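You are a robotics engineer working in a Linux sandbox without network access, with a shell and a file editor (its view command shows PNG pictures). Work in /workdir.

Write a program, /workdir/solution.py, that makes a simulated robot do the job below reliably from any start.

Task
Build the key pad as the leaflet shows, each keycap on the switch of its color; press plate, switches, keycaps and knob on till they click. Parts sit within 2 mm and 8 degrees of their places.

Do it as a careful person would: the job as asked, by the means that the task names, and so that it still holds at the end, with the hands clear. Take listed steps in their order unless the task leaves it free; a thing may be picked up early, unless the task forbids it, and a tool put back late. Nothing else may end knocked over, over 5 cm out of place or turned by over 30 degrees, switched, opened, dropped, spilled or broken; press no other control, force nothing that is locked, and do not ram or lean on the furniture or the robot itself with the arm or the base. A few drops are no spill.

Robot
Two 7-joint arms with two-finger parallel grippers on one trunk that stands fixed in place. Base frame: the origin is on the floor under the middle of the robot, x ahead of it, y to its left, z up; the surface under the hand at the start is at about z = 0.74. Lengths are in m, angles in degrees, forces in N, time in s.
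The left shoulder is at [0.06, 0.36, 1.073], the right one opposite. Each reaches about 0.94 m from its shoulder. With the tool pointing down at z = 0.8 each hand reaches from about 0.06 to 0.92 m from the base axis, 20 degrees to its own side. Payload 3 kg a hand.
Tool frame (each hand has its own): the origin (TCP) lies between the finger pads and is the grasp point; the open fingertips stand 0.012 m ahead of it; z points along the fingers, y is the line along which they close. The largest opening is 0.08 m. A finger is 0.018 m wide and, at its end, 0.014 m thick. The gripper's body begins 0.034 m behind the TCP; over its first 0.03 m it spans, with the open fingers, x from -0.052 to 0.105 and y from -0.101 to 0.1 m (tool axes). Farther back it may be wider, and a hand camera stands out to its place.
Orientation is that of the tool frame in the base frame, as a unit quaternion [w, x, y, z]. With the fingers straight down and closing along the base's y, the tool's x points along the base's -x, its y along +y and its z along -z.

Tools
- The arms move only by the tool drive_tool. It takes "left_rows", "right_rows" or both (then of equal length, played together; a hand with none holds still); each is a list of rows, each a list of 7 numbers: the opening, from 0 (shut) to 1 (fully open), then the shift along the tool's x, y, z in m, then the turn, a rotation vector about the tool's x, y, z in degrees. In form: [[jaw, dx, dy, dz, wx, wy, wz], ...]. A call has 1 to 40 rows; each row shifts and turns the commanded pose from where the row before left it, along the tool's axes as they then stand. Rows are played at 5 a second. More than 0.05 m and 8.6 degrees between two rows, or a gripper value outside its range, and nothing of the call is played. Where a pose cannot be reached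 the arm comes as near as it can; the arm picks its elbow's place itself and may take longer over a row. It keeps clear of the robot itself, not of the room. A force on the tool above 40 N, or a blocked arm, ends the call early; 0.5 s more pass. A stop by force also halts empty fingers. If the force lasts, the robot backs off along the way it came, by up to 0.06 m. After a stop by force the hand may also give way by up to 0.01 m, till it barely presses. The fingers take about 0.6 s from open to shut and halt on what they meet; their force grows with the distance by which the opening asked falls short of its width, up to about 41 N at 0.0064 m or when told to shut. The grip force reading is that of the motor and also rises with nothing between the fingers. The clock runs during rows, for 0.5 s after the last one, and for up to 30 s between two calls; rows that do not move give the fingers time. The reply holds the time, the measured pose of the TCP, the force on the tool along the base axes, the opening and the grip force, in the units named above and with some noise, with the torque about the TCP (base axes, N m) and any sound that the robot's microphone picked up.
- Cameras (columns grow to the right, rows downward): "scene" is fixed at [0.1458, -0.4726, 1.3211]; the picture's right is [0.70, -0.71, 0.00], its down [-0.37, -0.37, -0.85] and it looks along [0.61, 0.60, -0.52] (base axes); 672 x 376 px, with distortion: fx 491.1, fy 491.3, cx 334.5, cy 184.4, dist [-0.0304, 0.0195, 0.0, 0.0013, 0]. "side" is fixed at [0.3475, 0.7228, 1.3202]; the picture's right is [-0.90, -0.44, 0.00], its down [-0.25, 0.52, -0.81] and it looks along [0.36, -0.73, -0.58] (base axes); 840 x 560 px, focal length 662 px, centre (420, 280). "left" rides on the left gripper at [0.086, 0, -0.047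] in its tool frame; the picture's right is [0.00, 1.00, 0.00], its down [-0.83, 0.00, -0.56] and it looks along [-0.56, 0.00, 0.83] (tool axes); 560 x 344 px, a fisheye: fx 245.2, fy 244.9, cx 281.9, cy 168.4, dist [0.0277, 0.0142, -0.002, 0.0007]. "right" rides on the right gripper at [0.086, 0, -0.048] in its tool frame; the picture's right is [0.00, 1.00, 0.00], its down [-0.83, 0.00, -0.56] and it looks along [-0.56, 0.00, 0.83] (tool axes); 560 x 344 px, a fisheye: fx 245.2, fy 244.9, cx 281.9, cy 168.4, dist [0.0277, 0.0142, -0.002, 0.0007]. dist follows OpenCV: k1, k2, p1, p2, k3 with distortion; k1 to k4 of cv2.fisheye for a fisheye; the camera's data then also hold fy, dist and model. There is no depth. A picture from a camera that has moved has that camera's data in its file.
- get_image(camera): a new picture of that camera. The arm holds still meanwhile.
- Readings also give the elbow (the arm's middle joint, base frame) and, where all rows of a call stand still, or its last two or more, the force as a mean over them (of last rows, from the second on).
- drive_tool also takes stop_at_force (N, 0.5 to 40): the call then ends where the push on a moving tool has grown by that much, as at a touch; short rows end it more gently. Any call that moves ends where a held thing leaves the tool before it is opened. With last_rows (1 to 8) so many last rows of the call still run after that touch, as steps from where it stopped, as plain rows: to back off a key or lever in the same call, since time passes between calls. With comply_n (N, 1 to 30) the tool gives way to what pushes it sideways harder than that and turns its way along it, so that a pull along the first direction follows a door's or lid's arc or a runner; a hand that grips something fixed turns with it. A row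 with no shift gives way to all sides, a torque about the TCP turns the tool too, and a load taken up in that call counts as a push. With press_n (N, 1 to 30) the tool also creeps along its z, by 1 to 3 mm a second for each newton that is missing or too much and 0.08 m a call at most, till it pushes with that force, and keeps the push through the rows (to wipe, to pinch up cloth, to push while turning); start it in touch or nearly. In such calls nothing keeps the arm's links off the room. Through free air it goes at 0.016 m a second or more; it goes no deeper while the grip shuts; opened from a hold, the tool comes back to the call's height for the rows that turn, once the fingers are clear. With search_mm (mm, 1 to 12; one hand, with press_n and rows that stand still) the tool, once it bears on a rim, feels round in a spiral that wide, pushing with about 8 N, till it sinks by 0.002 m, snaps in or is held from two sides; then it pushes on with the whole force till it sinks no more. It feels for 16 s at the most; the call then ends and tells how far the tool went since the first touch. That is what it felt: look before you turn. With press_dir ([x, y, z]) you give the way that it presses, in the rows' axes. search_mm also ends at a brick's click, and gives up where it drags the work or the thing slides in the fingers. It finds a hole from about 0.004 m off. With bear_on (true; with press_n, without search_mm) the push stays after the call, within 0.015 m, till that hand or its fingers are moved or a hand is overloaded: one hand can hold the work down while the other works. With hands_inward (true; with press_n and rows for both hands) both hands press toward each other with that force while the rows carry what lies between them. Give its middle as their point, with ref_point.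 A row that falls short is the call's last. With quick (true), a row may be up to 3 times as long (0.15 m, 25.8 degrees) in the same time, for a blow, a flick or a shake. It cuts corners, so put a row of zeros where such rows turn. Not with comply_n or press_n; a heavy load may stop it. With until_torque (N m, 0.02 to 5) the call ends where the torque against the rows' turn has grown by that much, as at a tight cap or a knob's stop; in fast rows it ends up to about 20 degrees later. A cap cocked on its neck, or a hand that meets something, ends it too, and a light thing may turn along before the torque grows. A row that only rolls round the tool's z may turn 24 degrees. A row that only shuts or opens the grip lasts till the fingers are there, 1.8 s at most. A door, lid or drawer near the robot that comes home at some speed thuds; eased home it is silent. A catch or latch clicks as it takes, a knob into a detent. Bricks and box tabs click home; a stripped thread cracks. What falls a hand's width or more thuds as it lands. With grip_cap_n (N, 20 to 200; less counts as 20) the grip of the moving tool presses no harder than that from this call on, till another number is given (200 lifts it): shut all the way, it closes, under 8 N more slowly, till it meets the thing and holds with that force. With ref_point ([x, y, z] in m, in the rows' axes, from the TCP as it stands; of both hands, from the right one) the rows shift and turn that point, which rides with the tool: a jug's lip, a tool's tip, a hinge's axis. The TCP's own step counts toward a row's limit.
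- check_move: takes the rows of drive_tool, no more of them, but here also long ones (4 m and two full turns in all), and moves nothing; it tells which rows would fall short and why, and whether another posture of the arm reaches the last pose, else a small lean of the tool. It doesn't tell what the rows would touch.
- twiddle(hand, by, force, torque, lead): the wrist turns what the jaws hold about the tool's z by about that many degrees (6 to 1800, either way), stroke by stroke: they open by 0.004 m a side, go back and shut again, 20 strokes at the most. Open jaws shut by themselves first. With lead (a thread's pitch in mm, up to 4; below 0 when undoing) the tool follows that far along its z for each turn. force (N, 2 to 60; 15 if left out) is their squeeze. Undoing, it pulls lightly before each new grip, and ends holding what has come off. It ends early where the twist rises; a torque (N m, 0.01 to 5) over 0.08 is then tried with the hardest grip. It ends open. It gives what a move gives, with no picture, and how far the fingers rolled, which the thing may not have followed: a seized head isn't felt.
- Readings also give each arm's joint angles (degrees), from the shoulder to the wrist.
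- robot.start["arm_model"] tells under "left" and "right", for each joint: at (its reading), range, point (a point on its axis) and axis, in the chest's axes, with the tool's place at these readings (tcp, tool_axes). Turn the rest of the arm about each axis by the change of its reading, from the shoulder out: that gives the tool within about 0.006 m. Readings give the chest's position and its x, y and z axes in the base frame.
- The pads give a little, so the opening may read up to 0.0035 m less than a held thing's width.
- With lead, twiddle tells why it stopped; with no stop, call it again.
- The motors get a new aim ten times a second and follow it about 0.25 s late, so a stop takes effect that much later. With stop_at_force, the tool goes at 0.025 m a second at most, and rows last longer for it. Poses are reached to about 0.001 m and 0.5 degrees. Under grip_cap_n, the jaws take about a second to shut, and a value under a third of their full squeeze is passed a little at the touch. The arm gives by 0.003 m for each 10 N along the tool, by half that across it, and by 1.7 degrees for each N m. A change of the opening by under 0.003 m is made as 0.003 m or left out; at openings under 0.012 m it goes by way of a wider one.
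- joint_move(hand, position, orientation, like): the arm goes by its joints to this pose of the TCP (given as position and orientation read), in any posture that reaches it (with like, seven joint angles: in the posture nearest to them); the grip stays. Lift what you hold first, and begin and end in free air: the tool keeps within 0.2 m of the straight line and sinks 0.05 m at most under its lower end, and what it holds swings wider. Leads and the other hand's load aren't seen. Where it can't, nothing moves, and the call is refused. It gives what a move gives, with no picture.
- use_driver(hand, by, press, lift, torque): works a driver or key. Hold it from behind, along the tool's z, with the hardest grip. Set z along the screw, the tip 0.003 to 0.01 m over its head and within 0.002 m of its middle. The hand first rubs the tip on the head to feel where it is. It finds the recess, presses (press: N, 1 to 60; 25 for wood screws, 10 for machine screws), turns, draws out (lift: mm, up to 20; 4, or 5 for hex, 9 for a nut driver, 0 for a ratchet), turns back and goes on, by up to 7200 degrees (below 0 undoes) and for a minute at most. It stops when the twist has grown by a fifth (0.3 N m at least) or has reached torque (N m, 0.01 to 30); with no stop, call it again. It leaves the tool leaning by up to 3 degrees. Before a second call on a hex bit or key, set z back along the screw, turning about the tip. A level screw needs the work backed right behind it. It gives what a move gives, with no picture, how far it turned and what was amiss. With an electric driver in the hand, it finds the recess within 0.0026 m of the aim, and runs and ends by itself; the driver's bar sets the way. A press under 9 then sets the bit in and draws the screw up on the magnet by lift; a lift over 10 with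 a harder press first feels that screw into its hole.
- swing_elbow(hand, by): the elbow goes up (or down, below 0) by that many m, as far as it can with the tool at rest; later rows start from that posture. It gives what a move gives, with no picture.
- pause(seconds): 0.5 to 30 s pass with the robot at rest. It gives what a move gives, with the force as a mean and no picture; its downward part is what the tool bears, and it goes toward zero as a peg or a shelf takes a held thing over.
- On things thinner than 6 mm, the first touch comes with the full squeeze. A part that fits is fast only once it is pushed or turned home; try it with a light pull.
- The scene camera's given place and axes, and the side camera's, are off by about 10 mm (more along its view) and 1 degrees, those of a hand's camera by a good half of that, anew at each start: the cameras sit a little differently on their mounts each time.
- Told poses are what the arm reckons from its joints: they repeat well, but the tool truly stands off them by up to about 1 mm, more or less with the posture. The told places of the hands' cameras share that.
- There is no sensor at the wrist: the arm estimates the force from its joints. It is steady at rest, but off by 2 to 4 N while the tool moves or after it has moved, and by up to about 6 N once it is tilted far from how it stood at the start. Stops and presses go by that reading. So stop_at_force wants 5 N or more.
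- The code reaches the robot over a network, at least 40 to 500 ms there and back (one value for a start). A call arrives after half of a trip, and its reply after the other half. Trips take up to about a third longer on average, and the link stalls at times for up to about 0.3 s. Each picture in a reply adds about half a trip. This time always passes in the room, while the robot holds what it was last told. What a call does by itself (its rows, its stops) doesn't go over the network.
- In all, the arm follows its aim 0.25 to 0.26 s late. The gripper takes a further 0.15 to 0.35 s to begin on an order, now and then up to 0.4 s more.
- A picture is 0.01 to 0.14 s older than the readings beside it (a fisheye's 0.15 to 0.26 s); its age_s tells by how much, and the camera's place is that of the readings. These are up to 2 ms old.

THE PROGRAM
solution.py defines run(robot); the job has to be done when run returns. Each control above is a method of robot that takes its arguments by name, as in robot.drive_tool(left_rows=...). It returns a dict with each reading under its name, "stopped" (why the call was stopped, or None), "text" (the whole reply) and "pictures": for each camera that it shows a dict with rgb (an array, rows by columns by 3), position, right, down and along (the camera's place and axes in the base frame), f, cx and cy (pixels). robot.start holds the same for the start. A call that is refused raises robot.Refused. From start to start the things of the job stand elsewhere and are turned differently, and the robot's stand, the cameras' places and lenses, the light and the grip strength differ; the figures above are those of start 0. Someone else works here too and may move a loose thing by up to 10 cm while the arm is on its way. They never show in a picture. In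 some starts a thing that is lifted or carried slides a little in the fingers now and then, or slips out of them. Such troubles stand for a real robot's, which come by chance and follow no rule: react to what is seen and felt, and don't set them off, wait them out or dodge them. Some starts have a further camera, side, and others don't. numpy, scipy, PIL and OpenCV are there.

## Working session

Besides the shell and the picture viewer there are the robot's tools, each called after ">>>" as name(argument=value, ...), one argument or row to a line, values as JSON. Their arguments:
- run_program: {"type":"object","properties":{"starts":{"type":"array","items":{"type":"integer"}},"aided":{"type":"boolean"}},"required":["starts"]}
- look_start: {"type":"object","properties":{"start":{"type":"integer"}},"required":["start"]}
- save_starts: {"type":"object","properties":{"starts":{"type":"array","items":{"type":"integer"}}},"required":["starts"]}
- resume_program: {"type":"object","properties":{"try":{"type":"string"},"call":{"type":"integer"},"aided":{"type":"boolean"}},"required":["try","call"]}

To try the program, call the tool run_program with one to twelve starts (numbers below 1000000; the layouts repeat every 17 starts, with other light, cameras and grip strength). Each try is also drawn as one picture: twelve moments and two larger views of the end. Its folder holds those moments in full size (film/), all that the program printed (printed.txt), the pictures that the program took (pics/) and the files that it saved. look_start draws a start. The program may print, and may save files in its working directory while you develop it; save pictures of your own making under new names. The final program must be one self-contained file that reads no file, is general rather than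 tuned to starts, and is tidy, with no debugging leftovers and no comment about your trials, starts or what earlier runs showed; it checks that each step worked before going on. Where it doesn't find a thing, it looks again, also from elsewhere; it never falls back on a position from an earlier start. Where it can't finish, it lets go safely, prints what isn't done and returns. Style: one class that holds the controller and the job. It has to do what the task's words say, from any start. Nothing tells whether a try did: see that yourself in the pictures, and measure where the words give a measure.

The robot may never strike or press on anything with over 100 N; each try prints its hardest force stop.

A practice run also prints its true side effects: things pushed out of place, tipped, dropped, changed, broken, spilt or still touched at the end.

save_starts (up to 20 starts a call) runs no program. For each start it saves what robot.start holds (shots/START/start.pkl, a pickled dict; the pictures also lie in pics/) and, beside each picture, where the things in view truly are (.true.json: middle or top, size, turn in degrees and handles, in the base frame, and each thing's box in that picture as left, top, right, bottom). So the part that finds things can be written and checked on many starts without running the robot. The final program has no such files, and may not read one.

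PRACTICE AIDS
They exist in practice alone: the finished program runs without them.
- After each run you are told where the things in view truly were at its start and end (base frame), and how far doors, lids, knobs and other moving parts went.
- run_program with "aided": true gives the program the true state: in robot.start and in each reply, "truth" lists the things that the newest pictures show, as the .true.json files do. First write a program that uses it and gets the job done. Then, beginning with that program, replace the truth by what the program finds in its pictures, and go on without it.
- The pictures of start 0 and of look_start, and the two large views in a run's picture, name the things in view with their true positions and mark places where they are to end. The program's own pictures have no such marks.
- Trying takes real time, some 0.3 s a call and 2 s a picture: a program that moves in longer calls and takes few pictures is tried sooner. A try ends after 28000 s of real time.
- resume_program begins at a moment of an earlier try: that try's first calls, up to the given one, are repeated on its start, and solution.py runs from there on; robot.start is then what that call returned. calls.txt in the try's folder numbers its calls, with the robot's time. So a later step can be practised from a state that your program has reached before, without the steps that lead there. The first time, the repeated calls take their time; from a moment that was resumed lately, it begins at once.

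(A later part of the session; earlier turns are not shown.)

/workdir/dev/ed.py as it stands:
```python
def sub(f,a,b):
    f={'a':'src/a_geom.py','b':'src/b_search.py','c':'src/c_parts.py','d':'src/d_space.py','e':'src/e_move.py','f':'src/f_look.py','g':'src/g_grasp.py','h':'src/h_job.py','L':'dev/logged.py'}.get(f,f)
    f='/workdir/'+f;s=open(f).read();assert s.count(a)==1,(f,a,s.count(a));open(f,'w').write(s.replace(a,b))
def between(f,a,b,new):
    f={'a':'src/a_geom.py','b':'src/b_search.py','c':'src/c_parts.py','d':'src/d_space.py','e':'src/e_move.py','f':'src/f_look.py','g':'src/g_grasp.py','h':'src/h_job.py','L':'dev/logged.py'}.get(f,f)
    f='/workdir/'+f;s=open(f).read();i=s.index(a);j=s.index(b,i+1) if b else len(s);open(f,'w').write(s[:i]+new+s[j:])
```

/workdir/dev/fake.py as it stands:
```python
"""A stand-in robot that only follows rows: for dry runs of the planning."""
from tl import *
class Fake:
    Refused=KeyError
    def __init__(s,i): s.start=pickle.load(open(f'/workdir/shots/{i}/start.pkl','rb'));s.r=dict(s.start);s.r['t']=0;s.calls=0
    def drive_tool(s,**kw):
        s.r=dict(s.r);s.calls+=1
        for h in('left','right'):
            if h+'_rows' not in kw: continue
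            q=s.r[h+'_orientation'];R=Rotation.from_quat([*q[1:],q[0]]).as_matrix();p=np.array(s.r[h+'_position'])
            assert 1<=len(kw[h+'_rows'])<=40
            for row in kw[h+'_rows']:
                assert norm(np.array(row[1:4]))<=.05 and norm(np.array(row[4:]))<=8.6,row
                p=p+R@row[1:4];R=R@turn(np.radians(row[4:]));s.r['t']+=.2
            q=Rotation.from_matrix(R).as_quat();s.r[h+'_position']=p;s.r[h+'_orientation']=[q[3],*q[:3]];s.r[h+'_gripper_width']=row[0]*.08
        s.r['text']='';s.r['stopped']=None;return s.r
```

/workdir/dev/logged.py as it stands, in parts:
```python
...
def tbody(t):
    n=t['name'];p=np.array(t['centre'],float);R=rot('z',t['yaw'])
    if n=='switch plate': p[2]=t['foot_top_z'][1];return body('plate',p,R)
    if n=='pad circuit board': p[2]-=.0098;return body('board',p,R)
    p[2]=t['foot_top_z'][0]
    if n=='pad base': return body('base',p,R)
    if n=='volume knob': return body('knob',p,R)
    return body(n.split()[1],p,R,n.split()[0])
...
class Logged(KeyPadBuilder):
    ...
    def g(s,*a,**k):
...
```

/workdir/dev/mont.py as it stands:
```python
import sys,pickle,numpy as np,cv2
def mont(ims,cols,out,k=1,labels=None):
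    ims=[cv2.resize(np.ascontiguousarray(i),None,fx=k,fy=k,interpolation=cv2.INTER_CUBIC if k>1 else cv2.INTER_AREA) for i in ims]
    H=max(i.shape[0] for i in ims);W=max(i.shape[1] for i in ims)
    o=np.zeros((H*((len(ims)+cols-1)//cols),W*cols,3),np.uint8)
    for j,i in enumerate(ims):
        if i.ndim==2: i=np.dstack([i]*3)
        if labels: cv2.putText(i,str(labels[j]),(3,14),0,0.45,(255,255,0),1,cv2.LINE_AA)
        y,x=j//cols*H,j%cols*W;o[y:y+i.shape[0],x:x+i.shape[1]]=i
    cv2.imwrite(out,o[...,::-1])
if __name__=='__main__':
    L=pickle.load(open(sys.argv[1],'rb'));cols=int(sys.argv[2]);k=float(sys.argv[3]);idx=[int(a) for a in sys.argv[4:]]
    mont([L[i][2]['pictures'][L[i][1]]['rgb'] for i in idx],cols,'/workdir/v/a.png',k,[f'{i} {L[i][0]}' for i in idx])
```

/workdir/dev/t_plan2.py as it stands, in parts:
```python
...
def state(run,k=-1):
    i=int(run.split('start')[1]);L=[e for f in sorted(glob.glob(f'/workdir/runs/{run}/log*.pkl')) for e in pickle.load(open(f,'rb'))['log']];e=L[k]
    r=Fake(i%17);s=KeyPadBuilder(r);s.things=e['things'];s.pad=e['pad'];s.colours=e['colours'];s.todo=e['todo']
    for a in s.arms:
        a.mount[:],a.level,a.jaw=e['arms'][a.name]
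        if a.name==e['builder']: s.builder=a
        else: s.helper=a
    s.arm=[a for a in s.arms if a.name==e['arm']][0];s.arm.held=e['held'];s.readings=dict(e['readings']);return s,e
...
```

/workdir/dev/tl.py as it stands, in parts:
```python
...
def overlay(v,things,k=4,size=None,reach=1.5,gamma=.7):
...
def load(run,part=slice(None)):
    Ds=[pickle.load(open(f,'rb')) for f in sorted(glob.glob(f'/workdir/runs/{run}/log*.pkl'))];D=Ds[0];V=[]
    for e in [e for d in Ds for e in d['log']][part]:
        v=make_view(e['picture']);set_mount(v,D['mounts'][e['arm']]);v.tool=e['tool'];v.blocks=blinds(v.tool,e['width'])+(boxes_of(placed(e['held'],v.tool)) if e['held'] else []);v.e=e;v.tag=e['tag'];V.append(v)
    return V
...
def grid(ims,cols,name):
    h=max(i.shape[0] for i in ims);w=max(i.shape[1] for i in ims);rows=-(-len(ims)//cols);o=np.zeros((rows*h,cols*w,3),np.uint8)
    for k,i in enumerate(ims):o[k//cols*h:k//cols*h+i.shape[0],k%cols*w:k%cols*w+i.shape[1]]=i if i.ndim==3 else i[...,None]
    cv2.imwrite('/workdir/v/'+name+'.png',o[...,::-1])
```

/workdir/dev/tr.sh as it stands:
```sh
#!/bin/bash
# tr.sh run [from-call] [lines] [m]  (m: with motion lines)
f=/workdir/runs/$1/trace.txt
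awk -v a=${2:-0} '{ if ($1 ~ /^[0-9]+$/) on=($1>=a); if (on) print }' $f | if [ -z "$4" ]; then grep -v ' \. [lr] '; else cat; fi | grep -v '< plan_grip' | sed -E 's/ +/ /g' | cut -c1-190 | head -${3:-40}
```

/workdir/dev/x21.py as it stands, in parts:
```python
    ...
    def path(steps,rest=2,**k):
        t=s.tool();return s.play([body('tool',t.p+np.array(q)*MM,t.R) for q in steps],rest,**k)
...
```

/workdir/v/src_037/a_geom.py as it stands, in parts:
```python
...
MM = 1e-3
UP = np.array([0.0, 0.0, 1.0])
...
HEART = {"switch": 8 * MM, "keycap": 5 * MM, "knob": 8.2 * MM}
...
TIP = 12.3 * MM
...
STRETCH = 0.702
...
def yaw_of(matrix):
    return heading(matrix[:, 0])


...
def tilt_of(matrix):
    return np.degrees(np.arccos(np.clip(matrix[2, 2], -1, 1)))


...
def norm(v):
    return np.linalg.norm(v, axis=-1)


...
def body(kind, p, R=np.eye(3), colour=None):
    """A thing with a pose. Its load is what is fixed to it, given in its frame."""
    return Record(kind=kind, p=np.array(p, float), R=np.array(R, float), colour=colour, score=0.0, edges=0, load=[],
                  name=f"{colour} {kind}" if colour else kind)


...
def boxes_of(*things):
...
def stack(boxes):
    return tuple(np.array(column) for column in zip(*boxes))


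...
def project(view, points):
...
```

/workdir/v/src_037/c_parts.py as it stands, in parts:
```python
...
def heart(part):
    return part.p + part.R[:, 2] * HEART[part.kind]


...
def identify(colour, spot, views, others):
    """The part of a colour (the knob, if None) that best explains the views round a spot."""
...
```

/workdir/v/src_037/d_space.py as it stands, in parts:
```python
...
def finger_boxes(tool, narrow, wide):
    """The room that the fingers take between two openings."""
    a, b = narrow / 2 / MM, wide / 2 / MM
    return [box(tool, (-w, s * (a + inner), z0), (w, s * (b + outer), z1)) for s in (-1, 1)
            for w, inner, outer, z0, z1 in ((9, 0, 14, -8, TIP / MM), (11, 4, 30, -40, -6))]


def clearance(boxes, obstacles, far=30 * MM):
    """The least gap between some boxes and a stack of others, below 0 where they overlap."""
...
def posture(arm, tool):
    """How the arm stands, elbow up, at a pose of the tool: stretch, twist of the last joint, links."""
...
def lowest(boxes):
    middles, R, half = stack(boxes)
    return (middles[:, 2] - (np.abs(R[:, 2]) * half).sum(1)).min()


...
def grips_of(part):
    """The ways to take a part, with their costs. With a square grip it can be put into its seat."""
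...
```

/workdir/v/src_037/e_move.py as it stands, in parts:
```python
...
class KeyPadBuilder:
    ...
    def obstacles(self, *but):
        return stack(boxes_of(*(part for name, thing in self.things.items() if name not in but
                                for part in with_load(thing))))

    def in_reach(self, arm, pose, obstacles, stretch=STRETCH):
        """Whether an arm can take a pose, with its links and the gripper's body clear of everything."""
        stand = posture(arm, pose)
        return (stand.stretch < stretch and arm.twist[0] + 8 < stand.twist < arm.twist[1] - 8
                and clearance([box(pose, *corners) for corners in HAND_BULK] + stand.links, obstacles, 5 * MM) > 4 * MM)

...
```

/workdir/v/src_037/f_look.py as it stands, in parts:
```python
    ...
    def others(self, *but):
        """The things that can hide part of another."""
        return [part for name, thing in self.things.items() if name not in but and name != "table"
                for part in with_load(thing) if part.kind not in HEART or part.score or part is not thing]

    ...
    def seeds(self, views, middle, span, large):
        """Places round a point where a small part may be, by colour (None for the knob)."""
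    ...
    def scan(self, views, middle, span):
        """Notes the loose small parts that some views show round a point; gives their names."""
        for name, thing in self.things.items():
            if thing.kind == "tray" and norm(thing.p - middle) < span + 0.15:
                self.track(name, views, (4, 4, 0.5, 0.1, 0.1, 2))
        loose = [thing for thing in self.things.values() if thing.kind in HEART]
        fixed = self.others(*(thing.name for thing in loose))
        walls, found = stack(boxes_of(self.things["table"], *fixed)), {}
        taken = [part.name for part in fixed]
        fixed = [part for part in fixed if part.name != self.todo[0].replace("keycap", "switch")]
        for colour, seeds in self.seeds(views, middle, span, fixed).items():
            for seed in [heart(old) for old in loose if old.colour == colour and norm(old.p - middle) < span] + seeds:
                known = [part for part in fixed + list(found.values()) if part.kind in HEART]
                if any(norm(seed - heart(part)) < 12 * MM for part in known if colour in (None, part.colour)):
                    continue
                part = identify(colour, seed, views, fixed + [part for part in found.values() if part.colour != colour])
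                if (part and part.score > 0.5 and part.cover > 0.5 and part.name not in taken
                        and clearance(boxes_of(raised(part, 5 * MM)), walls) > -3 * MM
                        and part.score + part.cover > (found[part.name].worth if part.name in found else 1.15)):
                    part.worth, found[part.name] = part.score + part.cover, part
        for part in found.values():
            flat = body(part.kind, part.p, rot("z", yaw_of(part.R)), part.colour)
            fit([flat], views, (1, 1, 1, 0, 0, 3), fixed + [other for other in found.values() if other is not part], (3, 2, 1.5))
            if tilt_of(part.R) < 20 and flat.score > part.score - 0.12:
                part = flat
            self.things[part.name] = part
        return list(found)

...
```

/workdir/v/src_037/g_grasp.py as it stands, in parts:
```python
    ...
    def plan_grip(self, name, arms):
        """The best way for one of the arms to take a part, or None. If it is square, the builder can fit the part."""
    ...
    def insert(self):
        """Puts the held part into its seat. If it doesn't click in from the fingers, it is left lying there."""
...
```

```bash
cd /workdir && dev/tr.sh 037_start0 905 32 m | cut -c1-170 | sed 's/stopped in row.*/STOP/'; python3 - <<'E'
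import sys;sys.path.insert(0,'/workdir/dev')
from tl import *
for r,k in (('037_start0',150),('037_start5',137)):
    D=pickle.load(open(f'/workdir/runs/{r}/log%02d.pkl'%(k//40),'rb'))['log'][k%40];print(D['truth']['knob'])
E
grep -n -i -E 'snap|click|heard' runs/037_start0/calls.txt | tail -3
```

```text
 905 148 1958 . l 3 [ 616.7 -124.7 756.7] F [-1.7 0.5 2.8] w29.1 STOP
 906 148 1959 . l 2 [ 616.7 -124.8 762. ] F [-0.3 -0.3 1.2] w29.1 
 907 148 1960 . l 1 [ 616.6 -124.8 763. ] F [ 0.6 -0.2 1.8] w29.1 
 908 148 1963 . l 0 [ 616.6 -124.8 763. ] F [ 0.6 -0.1 1.7] w20.1 
 909 148 1965 . l 5 [ 616.7 -124.6 787.6] F [ 1.1 -0.6 0.7] w20.1 
 910 148 1966 . l 0 [ 616.7 -124.6 787.5] F [ 1.4 -0.4 1.5] w19.8 
 910 148 1966 < pick None <knob [-0.22 -0.01 18.6 ] y150.2 t179.8 s0.00> (0.1s)
 910 148 1966 > insert []
 910 148 1966 > line_up []
 911 148 1971 . l 21 [621.1 83.7 851.2] F [-0. -0.8 0.9] w19.8 
 912 148 1971 * swing_elbow left [ 6. 32. 22. 110. -18. 40. -115.] -> [ 23. 30. 3. 111. -3. 39. -125.] [ 0. -0.4 0.2]
 913 148 1974 . l 4 [621.1 84.1 822.1] F [-0.6 -1.1 2.3] w19.8 
 914 149 1974 < check_hold [<knob [ 1.05 -0.04 19.12] y150.3 t175.5 s0.00>, 0.92] <knob [-0.22 -0.01 18.6 ] y150.2 t179.8 s0.00> true [-0.21 0.03 19.1 ] t0 (0.1s)
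 914 149 1974 < track plate True <plate [661.94 103.93 763.68] y-153.4 t0.2 s0.87> (0.1s)
 914 149 1974 < line_up <tool [621.04 83.37 786.38] y26.8 t179.9 s0.00> (0.2s)
 914 149 1974 > feel_in [<tool [621.04 83.37 786.38] y26.8 t179.9 s0.00>, <>, False]
 915 149 1977 . l 5 [621.4 83.5 801. ] F [-0.8 0.2 2.5] w19.8 
 916 149 1979 . l 4 [621.5 83.4 799.2] F [ 0.7 -0.3 2. ] w19.8 STOP
 917 149 1982 . l 11 [620.3 82.4 798.8] F [-1.3 -2.9 3.9] w19.8 
 918 149 1983 . l 3 [620.3 82.6 798.9] F [-0.1 -0.7 2.6] w19.8 STOP
 919 149 1986 . l 11 [620.8 82.5 799. ] F [-2.1 -0.8 4. ] w19.8 
 920 149 1988 . l 3 [621.3 83.2 798.3] F [-0.2 0.1 1.3] w19.8 STOP
 921 149 1992 . l 19 [621.6 83.1 798. ] F [-2.3 -1.3 3.2] w19.8 
 922 149 1994 . l 3 [621.5 83.2 798. ] F [-2.1 -0.7 1.4] w19.8 STOP
 923 149 1999 . l 19 [622.1 82.5 797.7] F [ 1. -3.4 2.7] w19.8 
 924 149 2000 . l 2 [622. 82.5 797.7] F [ 0.2 -2.9 9.2] w19.8 
 925 149 2003 . l 11 [621.9 81.8 796.9] F [-0.9 -4. 5. ] w19.8 
 926 149 2005 . l 2 [621.7 81.9 796.9] F [-3.4 -2.6 11.1] w19.8 STOP
 926 149 2005 > push [<tool [621.04 83.37 786.38] y26.8 t179.9 s0.00>]
 927 149 2006 . l 0 [621.8 81.8 796.9] F [-1.8 -1. 3.2] w19.8 
 928 149 2007 . l 1 [621.8 81.7 796.8] F [-3.2 -0.3 7. ] w19.8 
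 929 149 2008 . l 1 [621.9 81.6 796.8] F [-5.1 0.9 11.3] w19.8 
{'name': 'volume knob', 'centre': [0.621, 0.082, 0.778], 'size': [0.021, 0.021, 0.017], 'yaw': -140.0, 'tilt': 0, 'foot_top_z': [0.77, 0.787]}
{'name': 'volume knob', 'centre': [0.631, -0.03, 0.81], 'size': [0.021, 0.021, 0.017], 'yaw': 86.0, 'tilt': 1, 'foot_top_z': [0.802, 0.819]}
```

```bash
cd /workdir/dev && cat > t_scan.py <<'E'
from t_plan2 import *
def setup(run,a,b):
    V=load(run,slice(a,b));s,e=state(run,b-1);return s,V,e
def crop(v,p,k=4,size=90,things=()):
    im=overlay(v,list(things) or [body('tray',[9,9,9])],k);u=(project(v,p)*k).astype(int);h=size*k//2
    im=np.pad(im,((h,h),(h,h),(0,0)));u=np.clip(u,0,[im.shape[1]-2*h,im.shape[0]-2*h]);return im[u[1]:u[1]+2*h,u[0]:u[0]+2*h]
def show(b): return b and '%s %s y%.0f t%.0f s%.2f c%.2f'%(b.name,(b.p*1e3).round(1),yaw_of(b.R),tilt_of(b.R),b.score,getattr(b,'cover',0))
if __name__=='__main__':
    run,a,b,name=sys.argv[1],int(sys.argv[2]),int(sys.argv[3]),sys.argv[4]
    s,V,e=setup(run,a,b);T=tbody(e['truth'][name]);print('true',show(T),e['truth'][name]['tilt'],'old',show(s.things.get(name)))
    fixed=s.others(*[n for n,t in s.things.items() if t.kind in HEART])
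    p=identify(T.colour,heart(T),V,fixed);print('at truth',show(p))
    print('seeds',[(q*1e3).round() for q in s.seeds(V,heart(T),.055,fixed)[T.colour]])
    print(s.scan(V,heart(T),.055))
    grid([crop(v,heart(T),things=[p or T]) for v in V],4,'f')
E
python3 t_scan.py 037_start0 149 151 knob
```

```text
true knob [621.  82. 770.] y-140 t0 s0.00 c0.00 0 old knob [621.3  81.7 773.1] y-123 t1 s0.00 c0.00
at truth knob [621.6  82.5 769.3] y57 t4 s0.76 c0.77
seeds [array([621.,  81., 775.]), array([624.,  76., 765.]), array([625.,  72., 757.])]
[]
```

View /workdir/v/f.png

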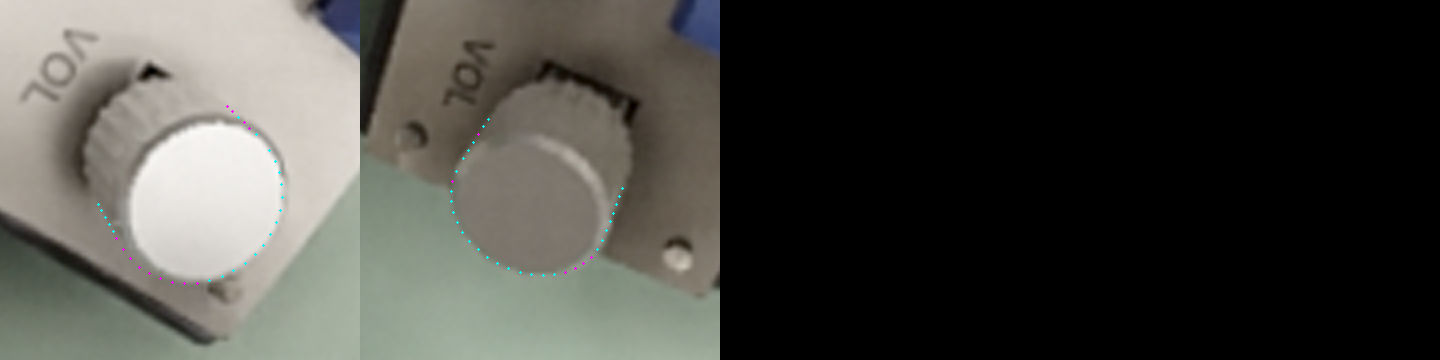

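```bash
cd /workdir && python3 - <<'E'
import sys;sys.path.insert(0,'/workdir/dev')
from ed import *
sub('f','stack(boxes_of(self.things["table"], *fixed)), {}','stack(boxes_of(self.things["table"], *(part for part in fixed if part.kind != "board"))), {}')
E
for r in 0 1 5 9 12 14; do grep -B14 '! pick.*not taken' runs/037_start$r/trace.txt | grep -E '> pick| \. [lr] ' | sed -E 's/ +/ /g; s/stopped in row.*/STOP/; s/, \[<>.*//; s/^ [0-9]+ [0-9]+ [0-9]+ //' | awk '/> pick/{print; next} {a=b;b=c;c=d;d=$0} / w/{if(0)print} END{}1' | grep -E 'pick|\. [lr] 0|STOP' | cut -c1-110 | uniq | head -12; done
```

```text
> pick [red keycap, <grip left sq0 c28.1 o23.0 [750.54 -87.77 761.1 ] y170 l36>
. l 0 [750.3 -89. 762.6] F [-0.6 -0.9 2.4] w13.5 STOP
. l 0 [750.3 -89. 762.5] F [-0.9 0.1 1.8] w22.5 
> pick [yellow switch, <grip left sq0 c30.9 o23.6 [795.16 139.07 764.31] y-32 l22>
. l 11 [795.6 139. 760.6] F [-0.7 0.6 2.4] w23.3 STOP
. l 0 [794.9 139.3 768.1] F [-0.4 -0.3 1.7] w11.5 STOP
. l 0 [794.9 139.4 768.1] F [ 0.1 -0.5 0.2] w23.3 
> pick [blue switch, <grip right sq0 c26.5 o23.6 [747.85 58.54 767.37] y-88 l22>
. r 0 [747.9 58.6 767.4] F [-0. 1.4 0.8] w10.5 
. r 0 [747.9 58.6 767.5] F [-0.1 1.7 0. ] w23.5 
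> pick [orange switch, <grip left sq0 c33.7 o23.6 [821.92 77.44 765.39] y140 l10>
. l 0 [822.2 77.7 765. ] F [-0.5 0.9 0.6] w11.0 
. l 0 [822.2 77.7 765. ] F [-0.5 0.8 0.6] w24.0 
> pick [green keycap, <grip right sq0 c26.8 o26.0 [630.15 64.34 761.77] y-36 l42>
. r 10 [629.8 64.2 759. ] F [0.3 1.3 0.6] w25.9 STOP
. r 3 [630. 64.4 759. ] F [-0.3 1.3 0.6] w25.9 STOP
. r 0 [630.1 64.9 762.9] F [-0.8 0.4 -0.2] w14.0 
. r 0 [630.1 64.9 763. ] F [-0.8 0.3 -0.6] w25.9 
> pick [orange switch, <grip right sq0 c29.9 o23.6 [770.92 42.39 766.46] y-104 l42>
. r 14 [771.1 42.7 759.7] F [ 0.2 -2. -0.7] w23.8 STOP
. r 4 [771. 43.5 759.8] F [ 0.1 -1.7 -0.5] w23.8 STOP
. r 0 [770.9 42.9 766.9] F [ 1.1 -1. -0.6] w10.5 
. r 0 [770.9 42.9 766.9] F [ 1.1 -1.1 -0.6] w23.8 
> pick [orange switch, <grip right sq0 c31.0 o23.6 [773.23 51.37 764.19] y76 l22>
. r 13 [772.5 51.6 759.2] F [-0.6 -0.2 -0.1] w23.8 STOP
. r 4 [772.9 52.4 759.1] F [-0.1 0. 0.1] w23.8 STOP
. r 0 [773.7 51.1 766.2] F [ 1.2 -1.1 2.2] w10.5 
. r 0 [773.6 51.1 764.8] F [ 0.8 -1.5 0.2] w23.8 
> pick [orange switch, <grip right sq0 c30.3 o23.6 [770.1 47. 765.68] y-101 l36>
. r 14 [770.6 47.5 759.8] F [-0.9 -2.2 0.9] w23.8 STOP
```

```bash
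cd /workdir && python3 - <<'E'
import sys;sys.path.insert(0,'/workdir/dev')
from ed import *
between('d','''        extra = abs(R[:, 2] @ part.R[:, 1])''','''    for swing, lean in product(range(0, 360, 90)''','''        ahead, aside, tips = R[:, 2], (part.R if large else R)[:, 0], part.p + part.R[:, 2] * sizes.waist
        if large:
            tips = tips + ahead * abs(ahead @ part.R[:, 1]) * sizes.width / 2
        elif upright:
            # Leaning fingers grip with their lowest corner, so that has to come toward the part's middle.
            ahead, aside, slope = -part.R[:, 2], np.cross(R[:, 1], -part.R[:, 2]), R[:, 2] - up[2] * part.R[:, 2]
            tips = tips + 9 * MM * (slope - norm(slope) * ahead)
        exact = sizes.depths if upright and lean == skew == 0 else []
        for (rank, depth), shift in product([*enumerate(exact), *enumerate(loose, len(exact))], shifts):
            grips.append(Record(p=tips + ahead * depth + aside * shift * MM - TIP * R[:, 2], R=R, span=width,
                                width=min(sizes.width, width), middle=sizes.waist * UP,
                                deeper=large * (sizes.depths[0] - depth), square=rank < len(exact) and abs(shift) != 7,
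                                cost=cost + rank * (1 + abs(lean) / 8) + abs(shift) / (15 if large else 2)))
''')
E
cd dev; cat > /tmp/b.py <<'E'
import sys;sys.path.insert(0,'/workdir/dev')
from t_scan import *
for run,name in (('037_start1','purple switch'),('037_start10','green keycap')):
    s,e=state(run);p=s.things[name];print(show(p),e['truth'][name]['tilt'],p.R[:,2],s.arm.name,s.plan_grip(name,s.arms) is not None)
    obs,around=s.obstacles(name),s.obstacles(name,'table')
    for a in s.arms:
        G=grips_of(p);ok=[g for g in G if lowest(finger_boxes(body('t',g.p,g.R),g.width-.002,g.span+.003))>s.things['table'].p[2]+.0006 and clearance(finger_boxes(body('t',g.p,g.R),g.width-.002,g.span+.003),around,.0025)>.0006]
        st=[posture(a,body('t',g.p,g.R)) for g in ok]
        print(a.name,len(G),len(ok),'min stretch',min([x.stretch for x in st],default=0),'reach',sum(s.in_reach(a,body('t',g.p,g.R),obs) for g in ok),'short enough',sum(x.stretch<STRETCH for x in st))
    print([(n,round(norm(t.p-p.p)*1e3)) for n,t in s.things.items() if norm(t.p-p.p)<.06])
E
python3 /tmp/b.py; ./tr.sh 037_start10 845 22 | cut -c1-150
```

```text
purple switch [845.5  -4.7 751.5] y-12 t138 s0.93 c0.53 140 [-0.668  0.08  -0.739] right False
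left 840 760 min stretch 0.6889251611822758 reach 0 short enough 29
right 840 760 min stretch 0.698103204674835 reach 0 short enough 10
[('purple switch', 0)]
green keycap [696.6  48.7 743.8] y0 t0 s0.91 c0.00 0 [0. 0. 1.] left False
left 1428 0 min stretch 0 reach 0 short enough 0
right 1428 0 min stretch 0 reach 0 short enough 0
[('left tray', 47), ('knob', 10), ('green keycap', 0)]
 848 132 1994 < track left tray True <tray [709.65 96.25 739.98] y-0.1 t0.3 s0.94> (0.0s)
 848 132 1994 < scan 
 <green keycap [637.44 81.86 744.01] y-0.5 t0.0 s0.99> true [-0.44 -0.86 -0.01] t0 (4.2s)
 848 132 1994 < inspect (4.3s)
 848 132 1994 < is_seated green keycap False (0.0s)
 848 132 1994 > pick [green keycap, <grip right sq0 c23.2 o26.0 [640.88 81.82 760.37] y-1 l15>, [<>, <>]]
 857 133 2016 < pick None <green keycap [-0.78 -0. 16.57] y180.0 t165.1 s0.00> (0.1s)
 857 133 2016 > set_down []
 857 133 2016 < plan_drop <tool [695.97 46.75 760.69] y89.5 t166.0 s0.00> (1.0s)
 859 133 2022 * swing_elbow right [ 44. 54. -17. 78. 36. 46. 100.] -> [ 38. 53. -10. 78. 28. 45. 103.] [ 0. 0.2 -0.3]
 863 133 2032 > take [green keycap]
 863 133 2032 > inspect [green keycap, 89.69]
 868 135 2043 < track left tray True <tray [709.75 95.97 739.5 ] y-0.0 t0.2 s0.98> (0.0s)
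 868 135 2043 < scan 
 <green keycap [696.17 50.85 743.57] y89.3 t0.0 s1.00> true [-0.17 -0.85 0.43] t0
 <knob [696.93 54.02 752.04] y-16.9 t89.6 s0.54> true [ 12.07 108.98 -8.04] t0 (3.8s)
 868 135 2043 < inspect (3.9s)
 868 135 2043 < is_seated green keycap False (0.0s)
 868 135 2043 > take [green keycap]
 869 135 2055 > inspect [green keycap, -25.9]
 873 137 2063 < track left tray True <tray [709.85 93.95 739.47] y0.1 t0.2 s0.94> (0.0s)
 873 137 2063 < scan 
```

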